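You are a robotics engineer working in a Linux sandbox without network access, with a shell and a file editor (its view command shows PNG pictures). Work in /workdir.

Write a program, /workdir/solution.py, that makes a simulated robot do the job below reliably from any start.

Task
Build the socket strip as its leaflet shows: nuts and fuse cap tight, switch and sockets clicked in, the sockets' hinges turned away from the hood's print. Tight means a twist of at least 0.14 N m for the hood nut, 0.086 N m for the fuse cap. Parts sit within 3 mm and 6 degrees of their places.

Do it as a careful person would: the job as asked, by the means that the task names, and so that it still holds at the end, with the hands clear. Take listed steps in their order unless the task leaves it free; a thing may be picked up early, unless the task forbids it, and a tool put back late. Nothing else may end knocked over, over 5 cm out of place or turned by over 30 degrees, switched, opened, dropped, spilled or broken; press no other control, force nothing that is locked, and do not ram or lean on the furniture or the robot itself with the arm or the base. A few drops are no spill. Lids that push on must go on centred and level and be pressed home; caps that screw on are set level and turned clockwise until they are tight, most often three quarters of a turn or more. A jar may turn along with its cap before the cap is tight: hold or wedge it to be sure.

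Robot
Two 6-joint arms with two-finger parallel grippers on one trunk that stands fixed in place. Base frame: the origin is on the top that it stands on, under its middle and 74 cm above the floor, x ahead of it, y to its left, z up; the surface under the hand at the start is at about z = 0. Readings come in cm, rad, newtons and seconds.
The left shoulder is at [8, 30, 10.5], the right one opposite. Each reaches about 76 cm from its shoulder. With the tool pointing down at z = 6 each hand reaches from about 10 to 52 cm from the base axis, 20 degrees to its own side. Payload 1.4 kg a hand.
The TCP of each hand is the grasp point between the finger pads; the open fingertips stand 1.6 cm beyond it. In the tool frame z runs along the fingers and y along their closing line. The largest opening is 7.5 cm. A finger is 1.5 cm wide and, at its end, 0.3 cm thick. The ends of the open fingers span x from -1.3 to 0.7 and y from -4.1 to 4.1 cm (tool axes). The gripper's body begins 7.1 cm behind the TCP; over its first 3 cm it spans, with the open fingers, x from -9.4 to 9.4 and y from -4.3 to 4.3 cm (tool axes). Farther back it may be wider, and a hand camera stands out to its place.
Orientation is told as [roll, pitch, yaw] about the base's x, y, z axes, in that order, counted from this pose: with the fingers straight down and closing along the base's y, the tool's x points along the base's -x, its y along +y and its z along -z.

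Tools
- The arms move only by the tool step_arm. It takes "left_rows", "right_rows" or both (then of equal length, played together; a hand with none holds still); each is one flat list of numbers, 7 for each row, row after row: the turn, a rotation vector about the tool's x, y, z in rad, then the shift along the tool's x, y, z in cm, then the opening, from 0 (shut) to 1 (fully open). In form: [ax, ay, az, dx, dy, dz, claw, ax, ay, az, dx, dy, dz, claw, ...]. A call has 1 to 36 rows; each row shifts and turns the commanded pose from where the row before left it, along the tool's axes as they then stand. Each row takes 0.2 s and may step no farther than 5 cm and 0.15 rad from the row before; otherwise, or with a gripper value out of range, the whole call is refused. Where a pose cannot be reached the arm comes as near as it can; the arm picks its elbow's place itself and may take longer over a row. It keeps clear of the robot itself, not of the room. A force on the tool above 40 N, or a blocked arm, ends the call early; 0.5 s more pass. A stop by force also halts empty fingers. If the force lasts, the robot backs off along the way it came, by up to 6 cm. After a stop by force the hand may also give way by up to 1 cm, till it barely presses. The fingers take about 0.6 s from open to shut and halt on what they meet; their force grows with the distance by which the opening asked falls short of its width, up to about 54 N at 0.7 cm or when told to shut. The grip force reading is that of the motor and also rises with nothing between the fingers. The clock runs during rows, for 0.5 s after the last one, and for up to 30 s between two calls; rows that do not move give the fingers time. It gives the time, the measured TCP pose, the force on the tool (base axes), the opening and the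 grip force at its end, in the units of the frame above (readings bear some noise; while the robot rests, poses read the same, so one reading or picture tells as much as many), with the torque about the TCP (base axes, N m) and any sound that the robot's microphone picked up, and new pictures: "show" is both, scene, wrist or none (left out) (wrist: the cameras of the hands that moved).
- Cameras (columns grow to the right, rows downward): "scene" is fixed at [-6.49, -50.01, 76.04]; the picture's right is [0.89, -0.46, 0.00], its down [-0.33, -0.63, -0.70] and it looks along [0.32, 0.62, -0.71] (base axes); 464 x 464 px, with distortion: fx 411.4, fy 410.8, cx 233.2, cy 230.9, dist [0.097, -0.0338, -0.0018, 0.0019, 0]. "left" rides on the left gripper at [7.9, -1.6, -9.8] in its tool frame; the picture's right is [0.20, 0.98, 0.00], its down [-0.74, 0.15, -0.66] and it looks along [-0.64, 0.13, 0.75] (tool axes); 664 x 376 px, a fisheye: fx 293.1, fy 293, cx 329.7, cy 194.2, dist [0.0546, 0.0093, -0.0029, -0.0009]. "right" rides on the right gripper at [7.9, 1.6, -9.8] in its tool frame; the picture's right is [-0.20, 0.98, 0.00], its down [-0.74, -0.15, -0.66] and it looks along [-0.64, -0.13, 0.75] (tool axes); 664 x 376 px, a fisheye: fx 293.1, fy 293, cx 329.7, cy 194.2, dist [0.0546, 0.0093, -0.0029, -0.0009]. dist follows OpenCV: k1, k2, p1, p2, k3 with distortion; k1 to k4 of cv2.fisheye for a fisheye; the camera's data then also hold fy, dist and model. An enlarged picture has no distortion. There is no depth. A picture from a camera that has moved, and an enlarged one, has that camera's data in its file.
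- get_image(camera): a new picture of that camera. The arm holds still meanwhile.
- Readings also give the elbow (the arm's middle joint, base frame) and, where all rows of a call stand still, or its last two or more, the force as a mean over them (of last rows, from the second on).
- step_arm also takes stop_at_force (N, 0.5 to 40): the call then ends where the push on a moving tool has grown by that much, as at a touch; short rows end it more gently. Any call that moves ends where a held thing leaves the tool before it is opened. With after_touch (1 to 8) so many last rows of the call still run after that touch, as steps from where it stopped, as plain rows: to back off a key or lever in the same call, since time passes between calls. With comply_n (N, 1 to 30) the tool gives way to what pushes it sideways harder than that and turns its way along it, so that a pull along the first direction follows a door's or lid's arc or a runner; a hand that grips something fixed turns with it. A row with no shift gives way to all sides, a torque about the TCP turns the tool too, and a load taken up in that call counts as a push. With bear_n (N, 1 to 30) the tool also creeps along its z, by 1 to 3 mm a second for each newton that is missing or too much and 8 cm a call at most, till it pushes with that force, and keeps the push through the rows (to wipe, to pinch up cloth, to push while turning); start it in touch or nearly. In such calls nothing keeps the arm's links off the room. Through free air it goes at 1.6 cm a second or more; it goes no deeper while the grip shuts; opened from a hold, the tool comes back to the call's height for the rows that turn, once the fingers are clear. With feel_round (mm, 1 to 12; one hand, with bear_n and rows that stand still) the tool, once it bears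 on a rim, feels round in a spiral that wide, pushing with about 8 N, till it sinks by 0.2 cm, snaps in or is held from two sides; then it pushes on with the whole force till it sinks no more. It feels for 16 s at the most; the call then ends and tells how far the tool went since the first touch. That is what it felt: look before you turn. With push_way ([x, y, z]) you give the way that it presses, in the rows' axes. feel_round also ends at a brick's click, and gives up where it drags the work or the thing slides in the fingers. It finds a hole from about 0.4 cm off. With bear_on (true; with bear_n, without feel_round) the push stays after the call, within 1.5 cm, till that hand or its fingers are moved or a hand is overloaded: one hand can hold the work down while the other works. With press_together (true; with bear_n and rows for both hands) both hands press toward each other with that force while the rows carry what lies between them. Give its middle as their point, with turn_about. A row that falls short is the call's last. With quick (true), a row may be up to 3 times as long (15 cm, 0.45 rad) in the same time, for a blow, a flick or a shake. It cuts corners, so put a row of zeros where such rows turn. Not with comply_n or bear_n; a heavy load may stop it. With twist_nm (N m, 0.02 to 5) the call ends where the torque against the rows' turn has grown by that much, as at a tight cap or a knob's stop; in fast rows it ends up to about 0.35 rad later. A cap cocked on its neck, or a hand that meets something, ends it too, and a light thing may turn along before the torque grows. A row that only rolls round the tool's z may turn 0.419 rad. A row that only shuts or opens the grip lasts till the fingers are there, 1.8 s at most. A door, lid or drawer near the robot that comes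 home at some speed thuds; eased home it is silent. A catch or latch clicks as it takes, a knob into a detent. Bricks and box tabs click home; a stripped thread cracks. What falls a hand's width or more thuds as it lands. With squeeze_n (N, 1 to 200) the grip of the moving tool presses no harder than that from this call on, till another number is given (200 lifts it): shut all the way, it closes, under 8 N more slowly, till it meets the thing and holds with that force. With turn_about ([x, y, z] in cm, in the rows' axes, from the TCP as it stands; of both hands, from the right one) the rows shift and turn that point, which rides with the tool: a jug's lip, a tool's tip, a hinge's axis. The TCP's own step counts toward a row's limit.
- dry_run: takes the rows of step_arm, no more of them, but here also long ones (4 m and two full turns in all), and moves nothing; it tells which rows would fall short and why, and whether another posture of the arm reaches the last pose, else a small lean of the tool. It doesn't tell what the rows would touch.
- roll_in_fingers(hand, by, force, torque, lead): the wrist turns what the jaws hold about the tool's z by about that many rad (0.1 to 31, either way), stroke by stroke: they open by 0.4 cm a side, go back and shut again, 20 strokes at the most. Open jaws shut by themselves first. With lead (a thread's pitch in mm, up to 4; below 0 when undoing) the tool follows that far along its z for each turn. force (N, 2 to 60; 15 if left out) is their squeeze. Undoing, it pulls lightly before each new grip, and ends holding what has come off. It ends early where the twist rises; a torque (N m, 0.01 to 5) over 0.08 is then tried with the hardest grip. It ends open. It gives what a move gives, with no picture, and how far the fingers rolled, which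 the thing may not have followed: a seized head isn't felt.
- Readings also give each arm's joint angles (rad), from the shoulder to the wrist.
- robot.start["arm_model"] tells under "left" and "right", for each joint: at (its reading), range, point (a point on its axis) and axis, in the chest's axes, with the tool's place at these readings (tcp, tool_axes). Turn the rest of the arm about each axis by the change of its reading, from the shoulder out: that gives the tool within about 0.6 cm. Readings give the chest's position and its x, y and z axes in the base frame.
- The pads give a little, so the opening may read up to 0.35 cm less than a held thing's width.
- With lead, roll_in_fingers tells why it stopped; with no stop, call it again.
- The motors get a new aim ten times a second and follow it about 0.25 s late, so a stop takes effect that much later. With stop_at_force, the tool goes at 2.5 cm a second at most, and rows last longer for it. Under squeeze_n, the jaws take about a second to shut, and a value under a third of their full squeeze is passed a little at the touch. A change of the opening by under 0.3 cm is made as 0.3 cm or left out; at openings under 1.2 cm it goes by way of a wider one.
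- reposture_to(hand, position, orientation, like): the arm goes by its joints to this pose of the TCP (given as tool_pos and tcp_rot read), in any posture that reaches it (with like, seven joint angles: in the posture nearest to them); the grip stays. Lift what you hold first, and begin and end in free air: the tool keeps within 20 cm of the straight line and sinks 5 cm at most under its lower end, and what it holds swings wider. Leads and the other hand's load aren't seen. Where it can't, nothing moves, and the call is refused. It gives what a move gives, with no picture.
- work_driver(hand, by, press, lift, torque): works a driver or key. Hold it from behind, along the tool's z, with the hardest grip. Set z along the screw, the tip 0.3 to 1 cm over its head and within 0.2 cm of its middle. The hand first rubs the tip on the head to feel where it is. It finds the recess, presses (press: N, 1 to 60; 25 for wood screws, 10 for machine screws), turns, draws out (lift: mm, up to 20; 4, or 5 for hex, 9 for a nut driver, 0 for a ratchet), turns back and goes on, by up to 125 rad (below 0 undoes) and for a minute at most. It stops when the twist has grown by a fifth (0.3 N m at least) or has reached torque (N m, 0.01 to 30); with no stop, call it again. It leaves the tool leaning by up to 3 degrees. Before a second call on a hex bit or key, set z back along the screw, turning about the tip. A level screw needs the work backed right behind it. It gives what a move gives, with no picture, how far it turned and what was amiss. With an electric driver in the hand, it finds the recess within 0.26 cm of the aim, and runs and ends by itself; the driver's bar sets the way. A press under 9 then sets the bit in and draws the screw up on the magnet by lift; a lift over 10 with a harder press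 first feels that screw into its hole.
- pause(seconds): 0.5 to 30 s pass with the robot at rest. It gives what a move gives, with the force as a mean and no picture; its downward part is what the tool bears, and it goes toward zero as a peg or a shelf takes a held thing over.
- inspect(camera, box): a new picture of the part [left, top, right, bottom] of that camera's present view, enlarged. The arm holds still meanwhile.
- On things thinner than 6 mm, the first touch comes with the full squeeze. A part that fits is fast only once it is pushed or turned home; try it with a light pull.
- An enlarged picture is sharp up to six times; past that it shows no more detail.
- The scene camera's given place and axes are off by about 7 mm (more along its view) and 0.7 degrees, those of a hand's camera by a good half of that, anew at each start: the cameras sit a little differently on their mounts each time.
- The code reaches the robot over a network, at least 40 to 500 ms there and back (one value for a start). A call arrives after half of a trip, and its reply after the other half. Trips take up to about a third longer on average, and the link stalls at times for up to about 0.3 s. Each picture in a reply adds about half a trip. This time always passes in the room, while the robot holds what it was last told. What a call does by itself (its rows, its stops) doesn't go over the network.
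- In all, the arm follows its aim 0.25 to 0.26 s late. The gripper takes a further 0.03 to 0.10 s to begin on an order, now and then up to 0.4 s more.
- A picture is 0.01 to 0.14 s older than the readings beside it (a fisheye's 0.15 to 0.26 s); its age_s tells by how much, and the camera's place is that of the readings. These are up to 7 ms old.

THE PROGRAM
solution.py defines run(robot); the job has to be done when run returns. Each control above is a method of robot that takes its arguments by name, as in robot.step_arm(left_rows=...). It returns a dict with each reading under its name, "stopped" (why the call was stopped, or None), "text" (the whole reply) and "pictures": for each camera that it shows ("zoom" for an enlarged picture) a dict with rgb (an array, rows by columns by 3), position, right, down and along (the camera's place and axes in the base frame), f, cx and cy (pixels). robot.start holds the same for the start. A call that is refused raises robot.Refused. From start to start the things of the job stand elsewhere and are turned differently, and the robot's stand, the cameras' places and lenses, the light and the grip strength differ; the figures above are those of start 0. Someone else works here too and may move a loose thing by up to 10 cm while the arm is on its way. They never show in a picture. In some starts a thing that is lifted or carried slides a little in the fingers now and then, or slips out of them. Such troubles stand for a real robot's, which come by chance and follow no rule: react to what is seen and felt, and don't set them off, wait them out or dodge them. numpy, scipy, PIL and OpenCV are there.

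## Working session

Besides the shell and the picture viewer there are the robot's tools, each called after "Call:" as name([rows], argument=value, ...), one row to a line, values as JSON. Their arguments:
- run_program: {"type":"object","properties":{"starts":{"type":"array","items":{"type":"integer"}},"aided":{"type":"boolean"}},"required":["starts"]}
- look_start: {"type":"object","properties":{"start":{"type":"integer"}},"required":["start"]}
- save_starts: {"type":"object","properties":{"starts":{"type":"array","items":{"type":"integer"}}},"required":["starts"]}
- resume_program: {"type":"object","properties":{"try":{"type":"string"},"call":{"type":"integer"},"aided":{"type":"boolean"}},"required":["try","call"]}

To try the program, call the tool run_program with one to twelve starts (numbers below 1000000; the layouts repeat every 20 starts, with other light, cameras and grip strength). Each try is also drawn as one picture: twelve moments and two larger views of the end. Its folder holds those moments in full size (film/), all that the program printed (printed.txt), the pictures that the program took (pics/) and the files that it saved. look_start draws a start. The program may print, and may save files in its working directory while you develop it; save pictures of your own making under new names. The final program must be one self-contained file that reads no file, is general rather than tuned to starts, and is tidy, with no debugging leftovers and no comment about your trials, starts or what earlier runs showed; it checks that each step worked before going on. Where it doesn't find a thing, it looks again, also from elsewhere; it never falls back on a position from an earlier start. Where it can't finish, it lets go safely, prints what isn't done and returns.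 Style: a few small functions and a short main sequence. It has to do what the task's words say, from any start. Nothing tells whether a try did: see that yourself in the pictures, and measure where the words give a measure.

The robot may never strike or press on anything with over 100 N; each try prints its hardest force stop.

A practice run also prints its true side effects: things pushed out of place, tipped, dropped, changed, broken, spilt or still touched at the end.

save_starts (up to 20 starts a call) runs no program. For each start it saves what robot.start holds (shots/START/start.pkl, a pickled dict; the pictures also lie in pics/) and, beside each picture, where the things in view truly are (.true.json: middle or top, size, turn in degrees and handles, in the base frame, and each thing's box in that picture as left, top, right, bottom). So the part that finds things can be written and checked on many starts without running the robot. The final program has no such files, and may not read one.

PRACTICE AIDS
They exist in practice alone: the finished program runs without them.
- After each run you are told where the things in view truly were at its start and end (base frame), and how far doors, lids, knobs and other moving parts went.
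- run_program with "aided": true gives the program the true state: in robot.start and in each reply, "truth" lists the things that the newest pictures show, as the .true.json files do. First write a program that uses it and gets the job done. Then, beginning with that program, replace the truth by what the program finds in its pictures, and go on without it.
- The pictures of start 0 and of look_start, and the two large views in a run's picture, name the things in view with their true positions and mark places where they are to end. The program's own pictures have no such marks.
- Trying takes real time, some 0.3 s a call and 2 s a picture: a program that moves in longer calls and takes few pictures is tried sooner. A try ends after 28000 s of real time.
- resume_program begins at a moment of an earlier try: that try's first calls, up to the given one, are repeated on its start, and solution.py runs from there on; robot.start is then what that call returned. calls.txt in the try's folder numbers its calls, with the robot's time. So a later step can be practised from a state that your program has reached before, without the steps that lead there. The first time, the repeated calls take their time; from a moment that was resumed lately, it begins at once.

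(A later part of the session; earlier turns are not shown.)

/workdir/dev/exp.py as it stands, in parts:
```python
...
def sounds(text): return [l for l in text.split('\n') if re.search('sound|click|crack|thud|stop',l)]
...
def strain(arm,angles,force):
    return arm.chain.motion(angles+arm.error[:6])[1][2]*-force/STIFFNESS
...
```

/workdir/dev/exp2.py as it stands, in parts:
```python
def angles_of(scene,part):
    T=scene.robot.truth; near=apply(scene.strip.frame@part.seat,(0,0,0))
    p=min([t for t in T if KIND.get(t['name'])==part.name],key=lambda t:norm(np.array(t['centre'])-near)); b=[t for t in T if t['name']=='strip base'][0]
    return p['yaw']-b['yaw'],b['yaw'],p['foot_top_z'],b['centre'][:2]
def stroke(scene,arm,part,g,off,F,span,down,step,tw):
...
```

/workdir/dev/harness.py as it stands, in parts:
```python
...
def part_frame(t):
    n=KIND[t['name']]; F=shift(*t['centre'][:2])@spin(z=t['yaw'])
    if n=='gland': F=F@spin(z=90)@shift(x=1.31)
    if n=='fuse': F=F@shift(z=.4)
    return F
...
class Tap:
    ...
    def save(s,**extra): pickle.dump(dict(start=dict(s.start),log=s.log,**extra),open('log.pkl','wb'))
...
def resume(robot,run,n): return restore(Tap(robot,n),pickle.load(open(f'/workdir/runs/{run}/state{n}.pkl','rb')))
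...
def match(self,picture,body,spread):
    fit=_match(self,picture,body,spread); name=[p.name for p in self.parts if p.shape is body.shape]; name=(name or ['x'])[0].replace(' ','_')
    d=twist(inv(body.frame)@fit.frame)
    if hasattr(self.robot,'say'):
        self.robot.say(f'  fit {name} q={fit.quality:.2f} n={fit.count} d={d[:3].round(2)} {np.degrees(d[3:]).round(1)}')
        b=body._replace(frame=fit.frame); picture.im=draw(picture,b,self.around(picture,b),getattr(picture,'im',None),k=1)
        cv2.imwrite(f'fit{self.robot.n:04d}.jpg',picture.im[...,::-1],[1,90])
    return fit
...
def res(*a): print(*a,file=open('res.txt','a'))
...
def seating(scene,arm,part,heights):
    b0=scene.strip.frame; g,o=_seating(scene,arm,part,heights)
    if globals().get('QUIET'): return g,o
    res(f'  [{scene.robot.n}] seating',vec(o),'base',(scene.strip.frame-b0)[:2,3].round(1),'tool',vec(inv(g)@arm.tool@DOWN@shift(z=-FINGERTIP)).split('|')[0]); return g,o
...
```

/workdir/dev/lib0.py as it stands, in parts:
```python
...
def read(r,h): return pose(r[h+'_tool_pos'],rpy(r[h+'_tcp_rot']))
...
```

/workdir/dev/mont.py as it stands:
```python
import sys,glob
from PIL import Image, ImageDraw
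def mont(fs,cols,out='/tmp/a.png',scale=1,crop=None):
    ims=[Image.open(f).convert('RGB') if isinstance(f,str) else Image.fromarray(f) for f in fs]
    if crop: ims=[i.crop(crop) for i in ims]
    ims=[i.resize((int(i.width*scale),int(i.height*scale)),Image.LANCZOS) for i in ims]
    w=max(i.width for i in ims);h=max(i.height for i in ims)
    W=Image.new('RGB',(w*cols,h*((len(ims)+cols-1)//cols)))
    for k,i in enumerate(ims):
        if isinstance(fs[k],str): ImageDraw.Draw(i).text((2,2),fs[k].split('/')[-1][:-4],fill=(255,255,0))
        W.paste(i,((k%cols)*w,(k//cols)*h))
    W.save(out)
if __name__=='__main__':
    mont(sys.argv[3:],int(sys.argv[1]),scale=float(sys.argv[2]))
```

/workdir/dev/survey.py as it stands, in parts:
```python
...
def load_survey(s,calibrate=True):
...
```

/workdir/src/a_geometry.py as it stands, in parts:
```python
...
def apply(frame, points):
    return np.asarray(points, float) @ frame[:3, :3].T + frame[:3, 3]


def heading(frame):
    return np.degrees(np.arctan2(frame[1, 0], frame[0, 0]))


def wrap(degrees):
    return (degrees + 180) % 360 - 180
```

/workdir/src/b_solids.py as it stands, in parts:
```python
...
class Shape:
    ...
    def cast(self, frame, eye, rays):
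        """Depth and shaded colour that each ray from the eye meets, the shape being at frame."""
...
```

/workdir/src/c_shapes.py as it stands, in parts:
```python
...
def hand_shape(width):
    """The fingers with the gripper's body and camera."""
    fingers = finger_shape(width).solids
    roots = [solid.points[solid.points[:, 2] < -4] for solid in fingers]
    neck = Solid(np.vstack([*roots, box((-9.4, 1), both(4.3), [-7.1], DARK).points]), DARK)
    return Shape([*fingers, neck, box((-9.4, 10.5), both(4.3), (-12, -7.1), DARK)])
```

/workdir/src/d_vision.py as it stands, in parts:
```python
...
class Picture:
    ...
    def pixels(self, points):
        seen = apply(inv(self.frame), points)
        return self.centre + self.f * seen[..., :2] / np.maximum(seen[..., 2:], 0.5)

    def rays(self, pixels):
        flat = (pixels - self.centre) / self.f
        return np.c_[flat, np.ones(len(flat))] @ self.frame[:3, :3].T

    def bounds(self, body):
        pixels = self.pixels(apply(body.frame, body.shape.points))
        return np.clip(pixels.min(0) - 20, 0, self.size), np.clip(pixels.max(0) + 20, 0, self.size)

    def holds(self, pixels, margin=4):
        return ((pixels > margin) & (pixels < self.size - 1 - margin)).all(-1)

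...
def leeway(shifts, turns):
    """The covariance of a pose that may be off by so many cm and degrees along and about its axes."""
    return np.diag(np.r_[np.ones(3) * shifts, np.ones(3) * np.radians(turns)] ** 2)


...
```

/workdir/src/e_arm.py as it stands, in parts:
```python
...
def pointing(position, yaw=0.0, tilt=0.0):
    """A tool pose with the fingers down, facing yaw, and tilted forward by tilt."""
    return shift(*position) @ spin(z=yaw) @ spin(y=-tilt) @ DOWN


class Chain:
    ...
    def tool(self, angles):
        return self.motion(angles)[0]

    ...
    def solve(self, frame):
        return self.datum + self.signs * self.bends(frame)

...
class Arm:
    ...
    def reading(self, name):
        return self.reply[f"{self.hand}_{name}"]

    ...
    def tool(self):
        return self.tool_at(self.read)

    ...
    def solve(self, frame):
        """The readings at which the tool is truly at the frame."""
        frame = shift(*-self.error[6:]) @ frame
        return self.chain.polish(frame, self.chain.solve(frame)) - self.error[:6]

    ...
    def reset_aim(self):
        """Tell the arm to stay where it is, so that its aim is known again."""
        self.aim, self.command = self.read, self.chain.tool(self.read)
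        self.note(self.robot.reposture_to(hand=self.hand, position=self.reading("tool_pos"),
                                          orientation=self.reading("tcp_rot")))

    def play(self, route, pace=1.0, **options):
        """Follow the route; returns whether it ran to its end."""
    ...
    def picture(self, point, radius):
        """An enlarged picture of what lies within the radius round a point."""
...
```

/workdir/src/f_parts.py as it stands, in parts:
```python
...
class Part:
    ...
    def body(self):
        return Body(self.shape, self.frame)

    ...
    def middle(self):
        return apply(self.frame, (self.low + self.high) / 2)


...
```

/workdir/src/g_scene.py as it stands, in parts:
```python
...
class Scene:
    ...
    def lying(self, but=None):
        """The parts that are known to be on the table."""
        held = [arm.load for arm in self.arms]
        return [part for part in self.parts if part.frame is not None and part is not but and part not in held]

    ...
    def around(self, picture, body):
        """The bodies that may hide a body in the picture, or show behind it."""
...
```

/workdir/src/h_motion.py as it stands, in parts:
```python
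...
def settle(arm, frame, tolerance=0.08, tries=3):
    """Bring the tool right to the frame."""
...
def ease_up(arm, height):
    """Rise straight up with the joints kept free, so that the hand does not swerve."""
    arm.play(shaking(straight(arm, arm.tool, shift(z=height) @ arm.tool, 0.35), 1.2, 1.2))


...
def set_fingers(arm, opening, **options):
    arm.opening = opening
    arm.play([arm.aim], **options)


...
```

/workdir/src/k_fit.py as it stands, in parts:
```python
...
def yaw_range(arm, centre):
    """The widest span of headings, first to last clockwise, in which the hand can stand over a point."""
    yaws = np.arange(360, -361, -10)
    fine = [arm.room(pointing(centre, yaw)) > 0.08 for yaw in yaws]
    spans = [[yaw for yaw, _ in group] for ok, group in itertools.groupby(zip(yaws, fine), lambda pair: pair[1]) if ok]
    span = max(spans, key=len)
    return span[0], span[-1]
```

Call:
resume_program(try="030_start3", call=114, aided=true)

```text
start 3: the program crashed; ended at 329 s after 22 calls; force stops 0; side effects: none; picture: runs/032_start3/film.png
truly, at the start (base frame, cm): strip base middle [33.1, 19.3, 2.9], turned -86.0 degrees; brown bus bar middle [18.1, 44.5, 0.7], turned -2.0 degrees; green bus bar middle [17.8, 38.0, 0.7], turned 174.0 degrees; blue bus bar middle [39.7, 39.6, 0.7], turned 174.0 degrees; strip gland middle [48.9, 45.3, 1.2], turned 42.0 degrees; strip hood middle [45.4, 18.4, 1.9], turned -78.0 degrees; cartridge fuse middle [31.7, 45.0, 2.0], turned -99.0 degrees; hood nut middle [16.0, 21.2, 0.6], turned 15.0 degrees; hood nut middle [33.1, -2.4, 0.6], turned 57.0 degrees; snap-in socket middle [18.3, 9.2, 1.8], turned -19.0 degrees; snap-in socket middle [23.8, -5.3, 1.8], turned -88.0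 degrees; snap-in socket middle [50.8, -7.2, 1.8], turned -151.0 degrees; rocker switch middle [22.7, 19.9, 1.4], turned -73.0 degrees; fuse cap middle [10.0, -0.8, 0.8], turned -109.0 degrees; rail nut middle [40.3, -20.5, 0.9], turned -90.0 degrees; cover nut middle [46.3, -23.5, 0.7], turned -90.0 degrees
truly, at the end (base frame, cm): strip base middle [31.4, 19.8, 2.9], turned -95.0 degrees; brown bus bar middle [18.1, 44.5, 0.7], turned -2.0 degrees; green bus bar middle [17.8, 38.0, 0.7], turned 174.0 degrees; blue bus bar middle [39.7, 39.6, 0.7], turned 174.0 degrees; strip gland middle [48.9, 45.3, 1.2], turned 42.0 degrees; strip hood middle [31.5, 19.8, 2.2], turned -95.0 degrees; cartridge fuse middle [32.2, 29.2, 4.0], turned 55.0 degrees; hood nut middle [16.0, 21.2, 0.6], turned 15.0 degrees; hood nut middle [33.1, -2.4, 0.6], turned 57.0 degrees; snap-in socket middle [18.3, 9.2, 1.8], turned -19.0 degrees; snap-in socket middle [23.8, -5.3, 1.8], turned -88.0 degrees; snap-in socket middle [50.8, -7.2, 1.8], turned -151.0 degrees; rocker switch middle [22.7, 19.9, 1.4], turned -73.0 degrees; fuse cap middle [32.2, 29.1, 5.1], turned 29.0 degrees; fuse block middle [31.5, 44.8, 0.7], turned -99.0 degrees; mounting rail middle [29.8, -27.0, 0.4], turned 0.0 degrees
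truly, parts that move: socket lid turns from 0 (shut) to 115 (open) degrees: -0 at the start, -0 to -0 on the way, -0 at the end; socket lid turns from 0 (shut) to 115 (open) degrees: -0 at the start, -0 to -0 on the way, -0 at the end; socket lid turns from 0 (shut) to 115 (open) degrees: -0 at the start, -0 to -0 on the way, -0 at the end
Traceback (most recent call last):
  File "solution.py", line 8, in run
    try: screw_end(scene,scene.arms[0],part,7)
         ~~~~~~~~~^^^^^^^^^^^^^^^^^^^^^^^^^^^^
  File "<string>", line 25, in screw_end
  File "<string>", line 18, in stroke
  File "<string>", line 88, in seating
  File "/workdir/src/k_fit.py", line 40, in seating
    picture, strip = look_at_seat(scene, arm, part)
                     ~~~~~~~~~~~~^^^^^^^^^^^^^^^^^^
  File "/workdir/src/k_fit.py", line 26, in look_at_seat
    raise Failure("the strip is not where it was")
<run_path>.Failure: the strip is not where it was
```

```bash
cd /workdir && for r in 031_start15 032_start3; do echo == $r; cut -c1-260 runs/$r/res.txt | tail -45; grep twist runs/$r/trace.txt | tail -4 | cut -c1-400; done
```

```text
== 031_start15
  [78] seating (+14 -2 +46|-0.1 +0.8 -0.4) base [ 0. -0.] tool (+1 +8 +41
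[86] 7N down3 tw0.1 hand 217/220 part 216.0 strip 0.0 0.04 0.06 J6 0.008 -0.120  [] z0.49 [4.4, 5.6] [31.0, 22.2]
[93] 7N down3 tw0.1 hand 217/220 part 216.0 strip 0.0 0.0 0.06 J6 0.036 -0.041  [] z0.38 [4.3, 5.5] [31.1, 22.4]
[101] 7N down3 tw0.1 hand 217/220 part 216.0 strip 0.0 -0.01 0.07 J6 0.018 -0.098  [] z0.38 [4.3, 5.5] [31.2, 22.4]
[109] 7N down3 tw0.1 hand 217/220 part 216.0 strip 0.0 -0.01 0.08 J6 -0.010 -0.040  [] z0.27 [4.2, 5.4] [31.2, 22.7]
[117] 7N down3 tw0.1 hand 217/220 part 217.0 strip 0.0 -0.01 0.06 J6 0.007 -0.046  [] z0.24 [4.2, 5.4] [31.3, 22.8]
[125] 7N down3 tw0.1 hand 217/220 part 215.0 strip 0.0 -0.02 0.05 J6 0.013 -0.100  [] z0.12 [4.1, 5.3] [31.4, 23.0]
[133] 7N down3 tw0.1 hand 217/220 part 216.0 strip 0.0 0.01 0.06 J6 0.019 -0.076  [] z0.08 [4.1, 5.3] [31.5, 23.3]
[114] step_arm {'left_rows': 31, 'twist_nm': 0.1} t 323.7 [34.64, 9.74, 5.92] F [1.2, -0.8, 1.8] w 2.07 left joints allow a turn about the tool's z of: [0.175, -4.014]
[122] step_arm {'left_rows': 31, 'twist_nm': 0.1} t 352.8 [34.74, 9.98, 5.89] F [1.3, -0.3, 1.7] w 2.07 left joints allow a turn about the tool's z of: [0.175, -4.014]
[130] step_arm {'left_rows': 31, 'twist_nm': 0.1} t 383.1 [34.76, 10.19, 5.71] F [2.4, -1.3, 2.7] w 2.07 left joints allow a turn about the tool's z of: [0.175, -4.014]
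[137] step_arm {'left_rows': 31, 'twist_nm': 0.1} t 408.1 [34.96, 10.69, 5.55] F [2.4, 1.0, 1.3] w 2.11 left joints allow a turn about the tool's z of: [0.175, -4.014]
== 032_start3
  [115] seating (-7 -3 +27|-0.7 +1.3 +0.9) base [ 0. -0.] tool (+9 +5 +115
[122] 7N down3 tw0.1 hand 217/220 part 216.0 strip 0.0 0.0 0.02 J6 0.017 -0.057  [] z0.16 [4.4, 6.0] [32.7, 19.6]
[129] 7N down3 tw0.1 hand 217/220 part 216.0 strip 0.0 -0.01 0.08 J6 -0.009 -0.038  [] z0.07 [4.3, 5.9] [32.7, 19.7]
[119] step_arm {'left_rows': 31, 'twist_nm': 0.1} t 281.5 [32.2, 29.1, 6.16] F [1.3, 0.2, 1.1] w 1.89 left joints allow a turn about the tool's z of: [0.349, -4.014]
[126] step_arm {'left_rows': 31, 'twist_nm': 0.1} t 301.7 [32.3, 29.05, 6.1] F [1.0, 0.3, 2.0] w 1.91 left joints allow a turn about the tool's z of: [0.349, -4.014]
[133] step_arm {'left_rows': 31, 'twist_nm': 0.1} t 326.9 [32.28, 29.06, 5.89] F [1.2, 0.7, -0.4] w 1.94 left joints allow a turn about the tool's z of: [0.349, -4.014]
```

```bash
cd /workdir && tail -3 runs/031_start15/calls.txt | cut -c1-150; grep -n "^133\|^ *133" runs/031_start15/calls.txt | cut -c1-150; cat >> dev/exp2.py <<'E'
def curve(scene,arm,part,pre,F,down):
    global QUIET
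    QUIET=True; T=scene.robot; T.truth=T.get_image(camera=arm.hand)['truth']; arm.reset_aim()
    b=[t for t in T.truth if t['name']=='strip base'][0]; scene.strip.frame=part_frame(b)
    g,off=seating(scene,arm,part,[0,.35]); g,off,went=stroke(scene,arm,part,g,off,15,pre,15,5,.1)
    hold=HOLDS[part.kind][0]; c=g[:3,3]+[0,0,hold.tips[2]+FINGERTIP+max(off[2,3],0)]
    first,last=yaw_range(arm,c); mid=(first+last)/2; now=mid+wrap(heading(arm.tool@DOWN)-mid); y=mid+90
    arm.play([arm.solve(pointing(c,k)) for k in np.linspace(now,y,2+int(abs(now-y)/8))])
    settle(arm,pointing(c,y),.07,2); set_fingers(arm,0,squeeze_n=F); a0=angles_of(scene,part); y0=y
    at=lambda y:(q:=arm.solve(pointing(c,y)))+strain(arm,q,down)
    arm.play([at(y)]*3)
    for k in range(60):
        y-=2.5; arm.play([at(y+1.25),at(y)]); a=angles_of(scene,part)
        res(f'{y0-y:.0f} hand {wrap(y0-heading(arm.tool@DOWN)):.1f} part {wrap(a0[0]-a[0]):.0f} strip {a0[1]-a[1]:.0f} T',arm.reading('ft_torque')[2],'J6 %.2f'%((arm.aim-arm.read)[5]*10),'F',arm.reading('ft_force'),'z%.2f'%arm.tool[2,3],arm.width,sounds(arm.reply['text']) or '')
        if a0[1]-a[1]>8 or 'crack' in arm.reply['text']: break
    arm.play([arm.read]); set_fingers(arm,3.3); ease_up(arm,2.5)
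E
cat > solution.py <<'E'
exec(open('/workdir/dev/prod.py').read()); exec(open('/workdir/dev/harness.py').read())
exec(open('/workdir/dev/exp.py').read()); exec(open('/workdir/dev/exp2.py').read())
def run(robot):
    x,y=[t for t in robot.start['truth'] if t['name']=='strip base'][0]['centre'][:2]
    nut=y>20.5
    scene=resume(robot,*(('030_start15',77) if nut else ('030_start3',114)))
    part=scene.kit[7 if nut else 9]
    try: curve(scene,scene.arms[0],part,176 if nut else 186,54,30)
    finally: scene.robot.save()
E
```

```text
138 409.1 s step_arm
139 410.3 s step_arm
140 410.6 s inspect
133:133 385.6 s inspect
```

Call:
resume_program(try="031_start15", call=133, aided=true)

```text
start 15: the program crashed; ended at 408 s after 13 calls; force stops 0; side effects: none; picture: runs/033_start15/film.png
truly, at the start (base frame, cm): strip base middle [31.2, 21.4, 2.9], turned -78.0 degrees; brown bus bar middle [12.5, 42.4, 0.7], turned 102.0 degrees; green bus bar middle [36.1, 49.5, 0.7], turned 12.0 degrees; blue bus bar middle [25.4, 42.8, 0.7], turned 175.0 degrees; terminal block middle [18.0, 14.3, 0.8], turned -124.0 degrees; strip gland middle [50.8, 42.0, 1.2], turned 177.0 degrees; strip hood middle [45.7, 18.1, 1.9], turned -101.0 degrees; cartridge fuse middle [42.5, 43.2, 2.0], turned -60.0 degrees; hood nut middle [44.0, -1.9, 0.6], turned 110.0 degrees; hood nut middle [21.1, 8.6, 0.6], turned 43.0 degrees; snap-in socket middle [13.2, 2.6, 1.8], turned -22.0 degrees; snap-in socket middle [22.6, 0.7, 1.8], turned 88.0 degrees; snap-in socket middle [36.9, -3.0, 1.8], turned -94.0 degrees; rocker switch middle [25.1, -7.0, 1.4], turned -20.0 degrees; fuse cap middle [29.4, 0.0, 0.8], turned -30.0 degrees; rail nut middle [40.3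, -20.5, 0.9], turned -90.0 degrees
truly, at the end (base frame, cm): strip base middle [31.5, 23.0, 2.9], turned -78.0 degrees; brown bus bar middle [12.5, 42.4, 0.7], turned 102.0 degrees; green bus bar middle [36.1, 49.5, 0.7], turned 12.0 degrees; blue bus bar middle [25.4, 42.8, 0.7], turned 175.0 degrees; terminal block middle [18.0, 14.3, 0.8], turned -124.0 degrees; strip gland middle [50.8, 42.0, 1.2], turned 177.0 degrees; strip hood middle [31.5, 23.0, 2.2], turned -78.0 degrees; cartridge fuse middle [42.5, 43.2, 2.0], turned -60.0 degrees; hood nut middle [44.0, -1.9, 0.6], turned 110.0 degrees; hood nut middle [34.3, 9.3, 4.7], turned 75.0 degrees; snap-in socket middle [13.2, 2.6, 1.8], turned -22.0 degrees; snap-in socket middle [22.6, 0.7, 1.8], turned 88.0 degrees; snap-in socket middle [36.9, -3.0, 1.8], turned -94.0 degrees; fuse cap middle [29.4, 0.0, 0.8], turned -30.0 degrees; socket lid middle [36.7, -3.0, 3.5], turned to -0.0 degrees (shut 0.0, open 115.0); socket lid middle [22.8, 0.6, 3.5], turned to -0.0 degrees (shut 0.0, open 115.0)
truly, parts that move: socket lid turns from 0 (shut) to 115 (open) degrees: -0 at the start, -0 to -0 on the way, -0 at the end; socket lid turns from 0 (shut) to 115 (open) degrees: -0 at the start, -0 to -0 on the way, -0 at the end
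Traceback (most recent call last):
  File "solution.py", line 8, in run
    try: curve(scene,scene.arms[0],part,176 if nut else 186,54,30)
         ~~~~~^^^^^^^^^^^^^^^^^^^^^^^^^^^^^^^^^^^^^^^^^^^^^^^^^^^^
  File "<string>", line 34, in curve
  File "<string>", line 18, in stroke
  File "<string>", line 88, in seating
  File "/workdir/src/k_fit.py", line 40, in seating
    picture, strip = look_at_seat(scene, arm, part)
                     ~~~~~~~~~~~~^^^^^^^^^^^^^^^^^^
  File "/workdir/src/k_fit.py", line 26, in look_at_seat
    raise Failure("the strip is not where it was")
<run_path>.Failure: the strip is not where it was
```

Call:
resume_program(try="032_start3", call=129, aided=true)

```text
start 3: the program ran to its end; ended at 404 s after 81 calls; force stops 0; side effects: none; picture: runs/034_start3/film.png
truly, at the start (base frame, cm): strip base middle [33.1, 19.3, 2.9], turned -86.0 degrees; brown bus bar middle [18.1, 44.5, 0.7], turned -2.0 degrees; green bus bar middle [17.8, 38.0, 0.7], turned 174.0 degrees; blue bus bar middle [39.7, 39.6, 0.7], turned 174.0 degrees; strip gland middle [48.9, 45.3, 1.2], turned 42.0 degrees; strip hood middle [45.4, 18.4, 1.9], turned -78.0 degrees; cartridge fuse middle [31.7, 45.0, 2.0], turned -99.0 degrees; hood nut middle [16.0, 21.2, 0.6], turned 15.0 degrees; hood nut middle [33.1, -2.4, 0.6], turned 57.0 degrees; snap-in socket middle [18.3, 9.2, 1.8], turned -19.0 degrees; snap-in socket middle [23.8, -5.3, 1.8], turned -88.0 degrees; snap-in socket middle [50.8, -7.2, 1.8], turned -151.0 degrees; rocker switch middle [22.7, 19.9, 1.4], turned -73.0 degrees; fuse cap middle [10.0, -0.8, 0.8], turned -109.0 degrees; rail nut middle [40.3, -20.5, 0.9], turned -90.0 degrees; cover nut middle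 [46.3, -23.5, 0.7], turned -90.0 degrees
truly, at the end (base frame, cm): strip base middle [32.8, 19.6, 2.9], turned -88.0 degrees; brown bus bar middle [18.1, 44.5, 0.7], turned -2.0 degrees; green bus bar middle [17.8, 38.0, 0.7], turned 174.0 degrees; blue bus bar middle [39.7, 39.6, 0.7], turned 174.0 degrees; terminal block middle [18.8, 31.9, 0.8], turned -34.0 degrees; strip gland middle [48.9, 45.3, 1.2], turned 42.0 degrees; strip hood middle [32.8, 19.6, 2.2], turned -88.0 degrees; hood nut middle [16.0, 21.2, 0.6], turned 15.0 degrees; hood nut middle [33.1, -2.4, 0.6], turned 57.0 degrees; snap-in socket middle [18.3, 9.2, 1.8], turned -19.0 degrees; snap-in socket middle [23.8, -5.3, 1.8], turned -88.0 degrees; snap-in socket middle [50.8, -7.2, 1.8], turned -151.0 degrees; rocker switch middle [22.7, 19.9, 1.4], turned -73.0 degrees; fuse cap middle [32.3, 29.0, 5.1], turned -48.0 degrees; fuse block middle [31.5, 44.8, 0.7], turned -99.0 degrees; mounting rail middle [29.8, -27.0, 0.4], turned 0.0 degrees
```

```bash
cd /workdir && for r in 033_start15 034_start3; do echo == $r; cut -c1-160 runs/$r/res.txt | tail -62; done
```

```text
== 033_start15
== 034_start3
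[127] 15N down15 tw0.1 hand 38/186 part 19.0 strip 0.0 -0.01 -0.05  stopped in row 11 (left hand): the torque grew by the amount asked; the commanded pose is  [
2 hand 1.4 part 2 strip -1 T 0.15 J6 -0.21 F [1.5, 0.2, 24.9] z5.81 1.82 
5 hand 4.0 part 5 strip -1 T 0.1 J6 -0.20 F [-0.8, -0.8, 25.3] z5.80 1.82 
8 hand 6.5 part 7 strip -1 T 0.12 J6 -0.18 F [-2.3, -0.4, 24.9] z5.81 1.82 
10 hand 9.2 part 9 strip 0 T 0.16 J6 -0.15 F [0.3, -0.6, 26.6] z5.80 1.82 
12 hand 11.3 part 11 strip 0 T 0.13 J6 -0.22 F [-0.9, 0.0, 24.8] z5.81 1.82 
15 hand 14.1 part 14 strip 0 T 0.16 J6 -0.17 F [-1.7, 0.0, 25.2] z5.86 1.82 
18 hand 16.2 part 16 strip 0 T 0.15 J6 -0.21 F [-0.3, -0.2, 25.7] z5.83 1.82 
20 hand 18.7 part 18 strip 0 T 0.15 J6 -0.21 F [0.4, -1.0, 24.5] z5.83 1.82 
22 hand 21.4 part 21 strip 0 T 0.18 J6 -0.18 F [-1.8, 0.0, 24.6] z5.88 1.82 
25 hand 23.4 part 23 strip 0 T 0.18 J6 -0.24 F [-0.7, -0.4, 27.2] z5.84 1.82 
28 hand 25.7 part 25 strip 0 T 0.19 J6 -0.26 F [-0.1, 1.7, 26.8] z5.86 1.82 
30 hand 28.1 part 28 strip 0 T 0.21 J6 -0.27 F [-0.8, 0.4, 24.9] z5.90 1.82 
32 hand 30.8 part 30 strip 0 T 0.27 J6 -0.24 F [-2.6, -0.6, 25.7] z5.91 1.82 
35 hand 32.9 part 32 strip 0 T 0.17 J6 -0.29 F [-0.3, -0.5, 25.1] z5.89 1.82 
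38 hand 35.4 part 35 strip 0 T 0.24 J6 -0.29 F [-0.5, 1.1, 25.3] z5.89 1.82 
40 hand 38.0 part 37 strip 0 T 0.25 J6 -0.27 F [-1.2, -0.1, 25.6] z5.90 1.82 
42 hand 40.4 part 40 strip 0 T 0.25 J6 -0.28 F [-0.7, 0.8, 26.0] z5.90 1.82 
45 hand 42.7 part 42 strip 0 T 0.26 J6 -0.31 F [-0.3, 0.5, 25.9] z5.93 1.82 
48 hand 44.9 part 44 strip 0 T 0.29 J6 -0.36 F [-1.3, 1.7, 25.1] z5.91 1.82 
50 hand 47.4 part 46 strip 0 T 0.29 J6 -0.35 F [-0.1, 0.2, 25.5] z5.91 1.82 
52 hand 49.8 part 49 strip 0 T 0.31 J6 -0.36 F [-0.4, 0.7, 25.0] z5.92 1.82 
55 hand 52.1 part 51 strip 0 T 0.31 J6 -0.40 F [-1.7, 2.1, 25.5] z5.89 1.84 
58 hand 54.6 part 53 strip 0 T 0.29 J6 -0.41 F [-0.9, 0.5, 25.1] z5.95 1.84 
60 hand 57.2 part 56 strip 0 T 0.39 J6 -0.39 F [-0.8, 0.6, 27.5] z5.94 1.84 
62 hand 59.6 part 58 strip 0 T 0.29 J6 -0.42 F [-1.2, 1.3, 25.7] z5.94 1.84 
65 hand 62.0 part 61 strip 0 T 0.31 J6 -0.44 F [-1.2, 0.8, 25.6] z5.97 1.84 
68 hand 64.4 part 63 strip 0 T 0.34 J6 -0.43 F [-1.7, -0.1, 26.0] z5.94 1.84 
70 hand 66.9 part 65 strip 0 T 0.33 J6 -0.43 F [-0.9, 0.7, 25.1] z5.96 1.84 
72 hand 69.0 part 67 strip 0 T 0.37 J6 -0.49 F [-0.2, 0.7, 25.9] z6.00 1.84 
75 hand 71.4 part 69 strip 0 T 0.36 J6 -0.50 F [-0.4, 1.0, 25.0] z5.96 1.84 
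78 hand 74.1 part 72 strip 0 T 0.42 J6 -0.47 F [0.4, 1.2, 27.0] z5.99 1.84 
80 hand 76.5 part 74 strip 0 T 0.45 J6 -0.51 F [-1.2, -0.9, 26.0] z5.91 1.84 
82 hand 78.9 part 77 strip 0 T 0.47 J6 -0.51 F [-1.0, 0.9, 26.2] z5.96 1.84 
85 hand 81.1 part 79 strip 0 T 0.44 J6 -0.55 F [0.8, 1.4, 27.6] z5.99 1.84 
88 hand 83.7 part 81 strip 0 T 0.47 J6 -0.52 F [-0.5, 0.1, 26.6] z5.95 1.84 
90 hand 86.1 part 83 strip 0 T 0.47 J6 -0.55 F [-0.5, 0.4, 26.8] z5.98 1.84 
92 hand 88.5 part 85 strip 0 T 0.48 J6 -0.56 F [-0.1, 0.1, 26.2] z5.97 1.84 
95 hand 91.0 part 87 strip 0 T 0.48 J6 -0.59 F [-0.5, 1.3, 25.4] z5.95 1.84 
98 hand 93.3 part 89 strip 0 T 0.49 J6 -0.61 F [0.2, 0.4, 27.0] z5.97 1.84 
100 hand 95.9 part 91 strip 0 T 0.52 J6 -0.61 F [-1.5, 0.8, 25.6] z5.93 1.84 
102 hand 98.4 part 93 strip 0 T 0.49 J6 -0.58 F [-0.4, 0.3, 26.0] z5.99 1.84 
105 hand 101.0 part 95 strip 0 T 0.52 J6 -0.58 F [-0.2, 0.6, 26.6] z5.93 1.85 
108 hand 103.1 part 96 strip 0 T 0.49 J6 -0.64 F [-0.2, 0.6, 27.0] z5.94 1.85 
110 hand 105.8 part 96 strip 0 T 0.53 J6 -0.60 F [0.1, 0.1, 26.1] z5.95 1.87 
112 hand 108.5 part 97 strip 0 T 0.46 J6 -0.57 F [0.7, -0.2, 26.3] z5.91 1.87 
115 hand 111.3 part 97 strip 0 T 0.43 J6 -0.53 F [0.7, 1.1, 26.0] z5.88 1.89 
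118 hand 114.4 part 97 strip 0 T 0.39 J6 -0.42 F [1.3, 0.4, 25.2] z5.87 1.89 
120 hand 117.2 part 97 strip 0 T 0.35 J6 -0.39 F [0.4, 0.8, 27.0] z5.82 1.89 
122 hand 120.1 part 97 strip 0 T 0.27 J6 -0.33 F [0.7, -0.6, 24.6] z5.79 1.87 
125 hand 123.1 part 97 strip 0 T 0.23 J6 -0.25 F [1.7, 0.3, 25.8] z5.71 1.87 
128 hand 125.6 part 97 strip 0 T 0.15 J6 -0.29 F [2.7, 0.7, 25.1] z5.67 1.85 
130 hand 128.2 part 97 strip 0 T 0.15 J6 -0.25 F [0.9, 0.3, 25.4] z5.67 1.84 
132 hand 130.0 part 97 strip 0 T 0.25 J6 -0.35 F [1.8, -0.8, 24.9] z5.65 1.84 
135 hand 131.8 part 97 strip 0 T 0.37 J6 -0.46 F [2.1, 1.2, 25.6] z5.61 1.82 
138 hand 134.2 part 97 strip 0 T 0.4 J6 -0.48 F [2.5, -0.2, 24.5] z5.59 1.82 
140 hand 136.2 part 97 strip 0 T 0.5 J6 -0.55 F [2.2, 0.6, 25.1] z5.57 1.84 
142 hand 138.1 part 98 strip 0 T 0.5 J6 -0.63 F [1.8, 0.2, 25.0] z5.59 1.84 
145 hand 140.3 part 100 strip 0 T 0.53 J6 -0.67 F [1.7, -0.1, 24.5] z5.55 1.84 
148 hand 143.1 part 102 strip 0 T 0.6 J6 -0.62 F [0.5, 1.5, 24.6] z5.56 1.84 
150 hand 145.2 part 103 strip 0 T 0.49 J6 -0.68 F [1.8, -0.3, 25.8] z5.52 1.85 cut: runs/033_start15/res.txt: No such file or directory
```

```bash
cd /workdir
tail -12 runs/033_start15/trace.txt | cut -c1-300; python3 dev/mont.py 2 0.8 $(ls runs/033_start15/fit*.jpg | tail -2)
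```

```text
[80]   fit nut q=0.45 n=118 d=[ 0.12 -0.    0.09] [0.1 0.3 0.4]
[80]   fit nut q=0.44 n=120 d=[ 0.15 -0.01 -0.23] [ 0.6 -0.2  0.2]
[81] step_arm {'left_rows': 26} t 394.2 [34.36, 10.04, 5.8] F [2.6, -1.8, 2.0] w 3.38 left joints allow a turn about the tool's z of: [3.665, -0.524]
[82] step_arm {'left_rows': 9} t 396.7 [34.37, 10.13, 5.86] F [2.1, -2.4, 0.3] w 3.38 left joints allow a turn about the tool's z of: [3.665, -0.524]
[83] step_arm {'left_rows': 9} t 399.3 [34.4, 10.12, 5.91] F [1.7, -1.3, -0.1] w 3.38 left joints allow a turn about the tool's z of: [3.665, -0.524]
[84] step_arm {'left_rows': 1, 'squeeze_n': 15} t 401.1 [34.39, 10.13, 5.91] F [2.8, -2.0, -0.1] w 2.13 left_mean force: [2.71, -1.8, 0.37] | right_mean force: [0.37, -0.06, 0.28] | left joints allow a turn about the tool's z of: [3.665, -0.524]
[85] step_arm {'left_rows': 2} t 402.3 [34.35, 10.23, 5.77] F [0.3, -0.3, 11.7] w 2.15 left joints allow a turn about the tool's z of: [3.665, -0.524]
[86] step_arm {'left_rows': 36, 'twist_nm': 0.1} t 404.0 [34.45, 10.02, 5.64] F [2.4, -0.2, 0.3] w 2.09 left joints allow a turn about the tool's z of: [3.491, -0.698] | stopped in row 5 (left hand): the torque grew by the amount asked; the commanded pose is now the measured one
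[87] reposture_to {'hand': 'left', 'position': [34.45, 10.02, 5.64], 'orientation': [0.075, 0.019, 0.742]} t 405.0 [34.48, 10.01, 5.65] F [0.8, -0.9, -0.5] w 2.07 
[88] step_arm {'left_rows': 1} t 405.9 [34.48, 10.02, 5.64] F [-0.3, -0.1, -0.3] w 2.07 left joints allow a turn about the tool's z of: [3.491, -0.698]
[89] step_arm {'left_rows': 1} t 407.1 [34.43, 10.05, 5.65] F [0.0, -0.6, -0.6] w 3.38 left_mean force: [-0.11, 0.15, -0.07] | right_mean force: [0.46, -0.18, 0.48] | left joints allow a turn about the tool's z of: [3.491, -0.698]
[90]   fit base q=0.40 n=398 d=[ 0.43 -0.04 -0.13] [ 0.  -0.7  0.3]
```

View /tmp/a.png

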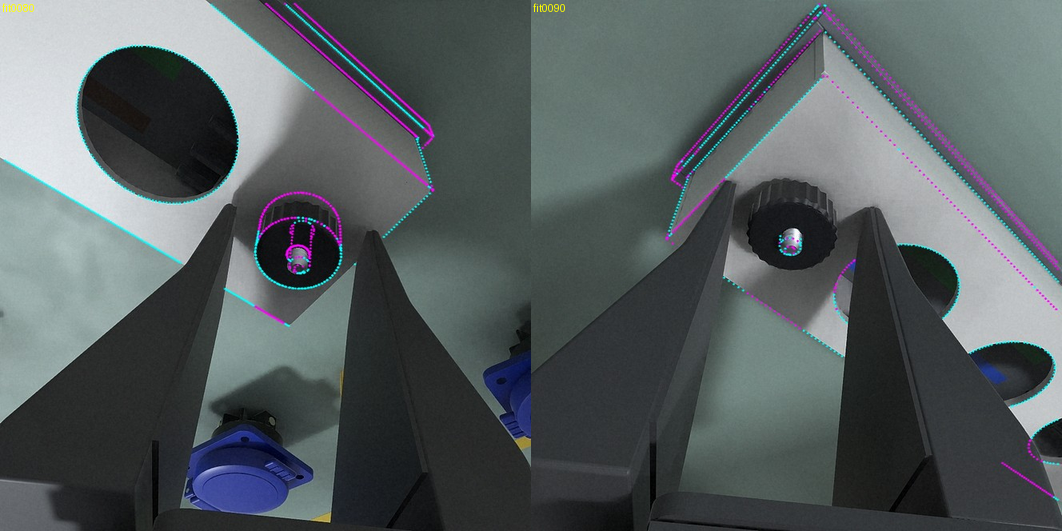

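```bash
cd /workdir && cat > /tmp/s.py <<'E'
exec(open('/workdir/dev/survey.py').read())
D,scene,pics=load_survey(5)
ims=[]
for i,p in enumerate(pics):
    ax=p.frame[:3,2]; hit=p.eye-ax*p.eye[2]/ax[2]
    print(i,p.arm.hand,'tool',p.tool[:3,3].round(),'eye',p.eye.round(),'hit',hit[:2].round(),'f %.0f'%p.f,p.rgb.shape)
    cv2.imwrite(f'/tmp/p{i:02d}.jpg',p.rgb[...,::-1])
print([ (n,k.get('camera')) for n,k,r in D['log'] if n!='step_arm'])
E
python3 /tmp/s.py; python3 dev/mont.py 5 0.45 /tmp/p[0-9][0-9].jpg
```

```text
0 left tool [25. 20. 15.] eye [17. 19. 25.] hit [39. 21.] f 293 (664, 664, 3)
1 left tool [25. 20. 15.] eye [17. 19. 25.] hit [39. 21.] f 739 (664, 664, 3)
2 left tool [21. 44. 15.] eye [17. 36. 25.] hit [29. 55.] f 293 (664, 664, 3)
3 left tool [30. 37. 15.] eye [23. 32. 25.] hit [42. 44.] f 293 (664, 664, 3)
4 left tool [46. 35. 15.] eye [37. 31. 24.] hit [63. 41.] f 293 (664, 664, 3)
5 left tool [46. 18. 15.] eye [36. 18. 24.] hit [65. 16.] f 293 (664, 664, 3)
6 left tool [14. 12. 15.] eye [ 9. 18. 25.] hit [23.  1.] f 293 (664, 664, 3)
7 left tool [30. 12. 15.] eye [22. 15. 25.] hit [43.  7.] f 293 (664, 664, 3)
8 right tool [38. -4. 15.] eye [31. -9. 23.] hit [54.  3.] f 294 (664, 664, 3)
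9 right tool [ 43. -12.  15.] eye [ 35. -14.  24.] hit [60. -8.] f 294 (664, 664, 3)
10 right tool [ 30. -11.  15.] eye [ 24. -14.  25.] hit [41. -6.] f 294 (664, 664, 3)
11 right tool [15. -9. 15.] eye [ 11. -15.  25.] hit [23.  1.] f 294 (664, 664, 3)
12 right tool [28.  5. 15.] eye [22. -2. 24.] hit [40. 17.] f 294 (664, 664, 3)
13 right tool [28.  5. 15.] eye [22. -2. 24.] hit [40. 17.] f 743 (664, 664, 3)
[('dry_run', None), ('inspect', 'left'), ('inspect', 'left'), ('dry_run', None), ('inspect', 'left'), ('dry_run', None), ('inspect', 'left'), ('dry_run', None), ('inspect', 'left'), ('dry_run', None), ('inspect', 'left'), ('dry_run', None), ('inspect', 'left'), ('dry_run', None), ('inspect', 'left'), ('dry_run', None), ('dry_run', None), ('inspect', 'right'), ('dry_run', None), ('inspect', 'right'), ('dry_run', None), ('inspect', 'right'), ('dry_run', None), ('inspect', 'right'), ('dry_run', None), ('inspect', 'right'), ('inspect', 'right')]
```

View /tmp/a.png

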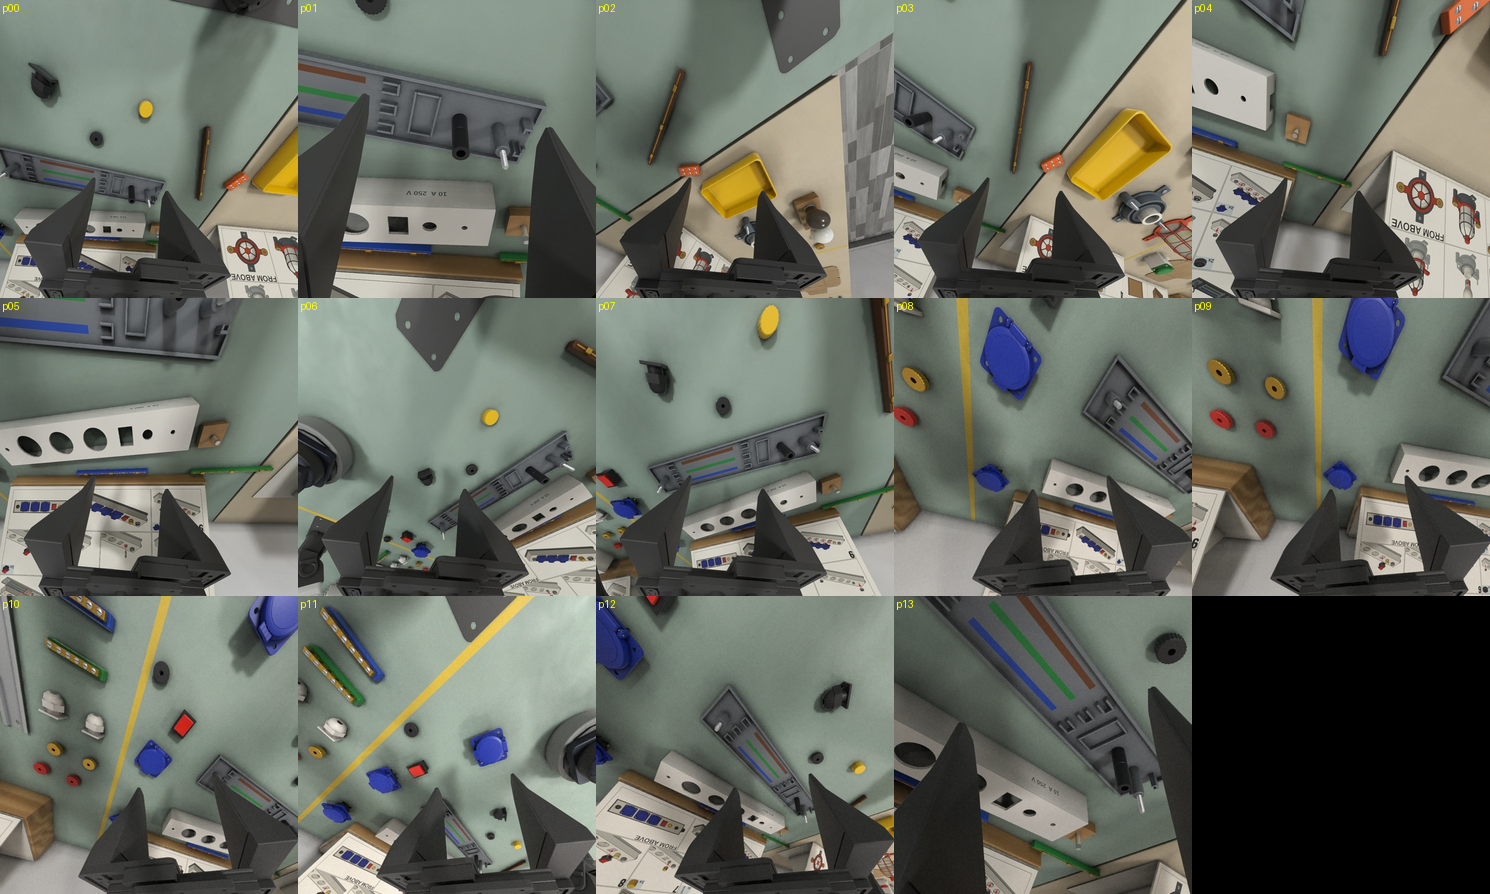

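```bash
cd /workdir && cat runs/02[6-9]*/trace.txt runs/03*/trace.txt | grep ' fit ' | python3 -c "
import sys,re,collections,numpy as np
d=collections.defaultdict(list)
for l in sys.stdin:
    m=re.search(r'fit (\S+) q=(\S+)',l); d[m[1]].append(float(m[2]))
for k,v in d.items(): print(k,len(v),np.percentile(v,[0,2,10,50,90]).round(2))
"
cat > /tmp/col.py <<'E'
exec(open('/workdir/dev/survey.py').read())
import collections
C=collections.defaultdict(list); W=[]
for s in (0,2,5,7,9,12,17,19):
    D,scene,pics=load_survey(s)
    for p in pics:
        if p.f>400: continue
        X=np.array([(x,y,0) for x in range(12,48,1) for y in np.arange(-25,25)+scene.strip.frame[1,3]]); uv=p.pixels(X); ok=p.holds(uv)&(apply(inv(p.frame),X)[:,2]>2)
        if ok.sum()<50: continue
        m=np.median(p.rgb[tuple(uv[ok].astype(int).T[::-1])],axis=0); W.append((s,p.arm.hand,*m)); rgb=p.rgb*(MAT/m)
        for part in scene.lying():
            if not p.holds(p.pixels(part.middle[None]),20).all(): continue
            fit=scene.match(p,part.body,leeway(.3,3))
            if fit.quality<.6: continue
            b=part.body._replace(frame=fit.frame); lo,hi=p.bounds(b); uv=np.random.uniform(lo,hi-1,(600,2)).round(); rays=p.rays(uv)
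            met,col=b.shape.cast(b.frame,p.eye,rays); near=np.min([o.shape.cast(o.frame,p.eye,rays)[0] for o in scene.around(p,b)],axis=0)
            for u,c in zip(uv[met<np.minimum(near,1e5)].astype(int),col[met<np.minimum(near,1e5)]): C[part.name,tuple((c//8*8).astype(int).tolist())].append(rgb[u[1],u[0]])
for k,v in sorted(C.items()):
    if len(v)>900: print(k,len(v),*np.percentile(v,[10,50,90],axis=0).round())
for s in (0,2,5,7,9,12,17,19):
    print(s,*[np.median([w[2:] for w in W if w[:2]==(s,h)],axis=0) for h in('left','right')])
E
python3 /tmp/col.py
```

```text
base 307 [0.06 0.42 0.56 0.74 0.86]
hood 71 [0.63 0.64 0.67 0.81 0.95]
brown_bar 27 [0.58 0.61 0.64 0.74 0.8 ]
green_bar 27 [0.55 0.59 0.65 0.72 0.81]
blue_bar 38 [0.67 0.67 0.69 0.75 0.79]
gland 14 [0.21 0.31 0.6  0.8  0.9 ]
block 15 [0.34 0.39 0.55 0.74 0.79]
nut 129 [0.04 0.07 0.12 0.53 0.67]
switch 37 [0.34 0.45 0.6  0.7  0.76]
socket 43 [0.46 0.47 0.53 0.6  0.66]
fuse 8 [0.   0.06 0.32 0.51 0.64]
cap 44 [0.56 0.57 0.6  0.67 0.71]
('base', (72, 72, 72)) 1079 [42. 47. 44.] [70. 77. 72.] [ 96. 107.  98.]
('base', (88, 88, 88)) 4718 [65. 70. 66.] [ 97. 105.  99.] [125. 136. 126.]
('base', (112, 112, 112)) 1064 [85. 92. 85.] [112. 121. 113.] [135. 146. 134.]
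('block', (136, 56, 16)) 1249 [79. 43. 19.] [121.  69.  31.] [166.  98.  61.]
('block', (224, 96, 32)) 2499 [178.  93.  43.] [219. 122.  61.] [272. 158. 111.]
('brown bar', (72, 40, 24)) 1052 [36. 28. 18.] [57. 44. 29.] [87. 77. 56.]
('cap', (136, 104, 16)) 1035 [111.  98.  17.] [157. 136.  35.] [215. 189.  67.]
('cap', (216, 168, 24)) 1822 [196. 172.  40.] [245. 211.  52.] [287. 251.  74.]
('gland', (24, 24, 24)) 1043 [14. 16. 13.] [35. 40. 35.] [70. 79. 68.]
('gland', (32, 32, 32)) 1071 [30. 33. 29.] [46. 49. 44.] [68. 73. 65.]
('gland', (40, 40, 40)) 1195 [44. 46. 43.] [59. 62. 57.] [87. 93. 82.]
('holder', (104, 80, 48)) 1461 [49. 42. 25.] [76. 64. 40.] [106.  90.  61.]
('holder', (176, 128, 72)) 3743 [119.  98.  63.] [141. 116.  74.] [163. 135.  88.]
('hood', (112, 112, 104)) 1410 [23. 26. 21.] [54. 58. 50.] [125. 128. 111.]
('hood', (128, 128, 120)) 3695 [104. 109.  93.] [144. 149. 131.] [183. 190. 167.]
('hood', (208, 208, 192)) 5387 [170. 173. 152.] [202. 206. 182.] [232. 236. 209.]
('nut', (24, 24, 24)) 1139 [27. 32. 27.] [44. 51. 44.] [78. 89. 77.]
('nut', (40, 40, 40)) 3118 [48. 49. 45.] [60. 64. 58.] [74. 78. 71.]
('socket', (24, 32, 88)) 2257 [14. 26. 67.] [ 29.  44. 100.] [ 63.  76. 134.]
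('socket', (40, 48, 136)) 2608 [ 40.  55. 122.] [ 53.  70. 153.] [ 84. 101. 189.]
('socket', (40, 48, 144)) 13002 [30. 42. 96.] [ 50.  66. 145.] [ 78.  94. 181.]
('switch', (40, 40, 40)) 1379 [34. 25. 23.] [52. 46. 41.] [102.  85.  75.]
('switch', (200, 40, 32)) 1946 [165.  44.  33.] [203.  57.  46.] [270.  84.  68.]
0 [132. 141. 135.] [117. 122. 113.]
2 [ 95. 103.  95.] [112. 123. 115.]
5 [107. 117. 108.] [103.  113.  104.5]
7 [137.5 156.  153. ] [112. 122. 125.]
9 [158. 171. 159.] [106. 123. 118.]
12 [111.  121.  114.5] [ 99. 107. 105.]
17 [90. 98. 88.] [ 96. 103.  92.]
19 [124. 141. 138.] [123. 137. 138.]
```

```bash
cd /workdir && cat > dev/det.py <<'E'
GRID = 3
def tones(colours):
    """Two hues and the brightness of colours, as logarithms."""
    logs = np.log(np.asarray(colours, np.float32) + 8)
    return logs @ np.float32([[1, 0, 1 / 3], [-1, -1, 1 / 3], [0, 1, 1 / 3]])
def top_view(picture, points):
    """The tones that a picture shows at a grid of points, balanced by the mat, and how well it sees each."""
    pixels = picture.pixels(points).astype(np.float32)
    free = np.ones(picture.rgb.shape[:2], np.uint8)
    for solid in hand_shape(picture.width).solids[:5]:
        cv2.fillConvexPoly(free, cv2.convexHull(picture.pixels(apply(picture.tool, solid.points)).astype(np.int32)), 0)
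    way = points - picture.eye
    weight = (way[..., 2] / norm(way, axis=2)) ** 4 * (way @ picture.frame[:3, 2] > 1)
    weight *= cv2.remap(cv2.erode(free, np.ones((15, 15))), pixels, None, cv2.INTER_NEAREST)
    colours = cv2.remap(cv2.blur(picture.rgb, (3, 3)), pixels, None, cv2.INTER_LINEAR)
    return colours, weight
E
cat > /tmp/col.py <<'E'
exec(open('/workdir/dev/survey.py').read()); exec(open('/workdir/dev/det.py').read())
ims=[]
for s in (5,7,9):
    D,scene,pics=load_survey(s); y0=scene.strip.frame[1,3]
    P=np.stack(np.meshgrid(np.arange(60,0,-1/4),np.arange(y0+42,y0-42,-1/4),[1.0],indexing='ij'),-1)[:,:,0]
    tot=0; W=1e-9
    for p in pics:
        c,w=top_view(p,P); sel=(w>.05)&(P[...,0]<50)&(abs(P[...,1]-y0)<32)
        if sel.sum()<500 or p.f>400: continue
        t=tones(c*(np.array([122,134,124])/np.median(c[sel],axis=0))); tot=tot+t*w[...,None]**2; W=W+w**2
    t=tot/W[...,None]; m=tones([122,134,124])
    rgb=np.exp(t@inv(np.float32([[1, 0, 1 / 3], [-1, -1, 1 / 3], [0, 1, 1 / 3]])))-8
    d=t-m
    ims.append(np.hstack([np.clip(rgb,0,255),*[np.repeat(np.clip(128+d[...,[i]]*k,0,255),3,2) for i,k in((0,700),(1,700),(2,120))]]))
cv2.imwrite('/tmp/a.png',np.vstack(ims)[...,::-1].astype(np.uint8))
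E
python3 /tmp/col.py
```

```text
(no output)
```

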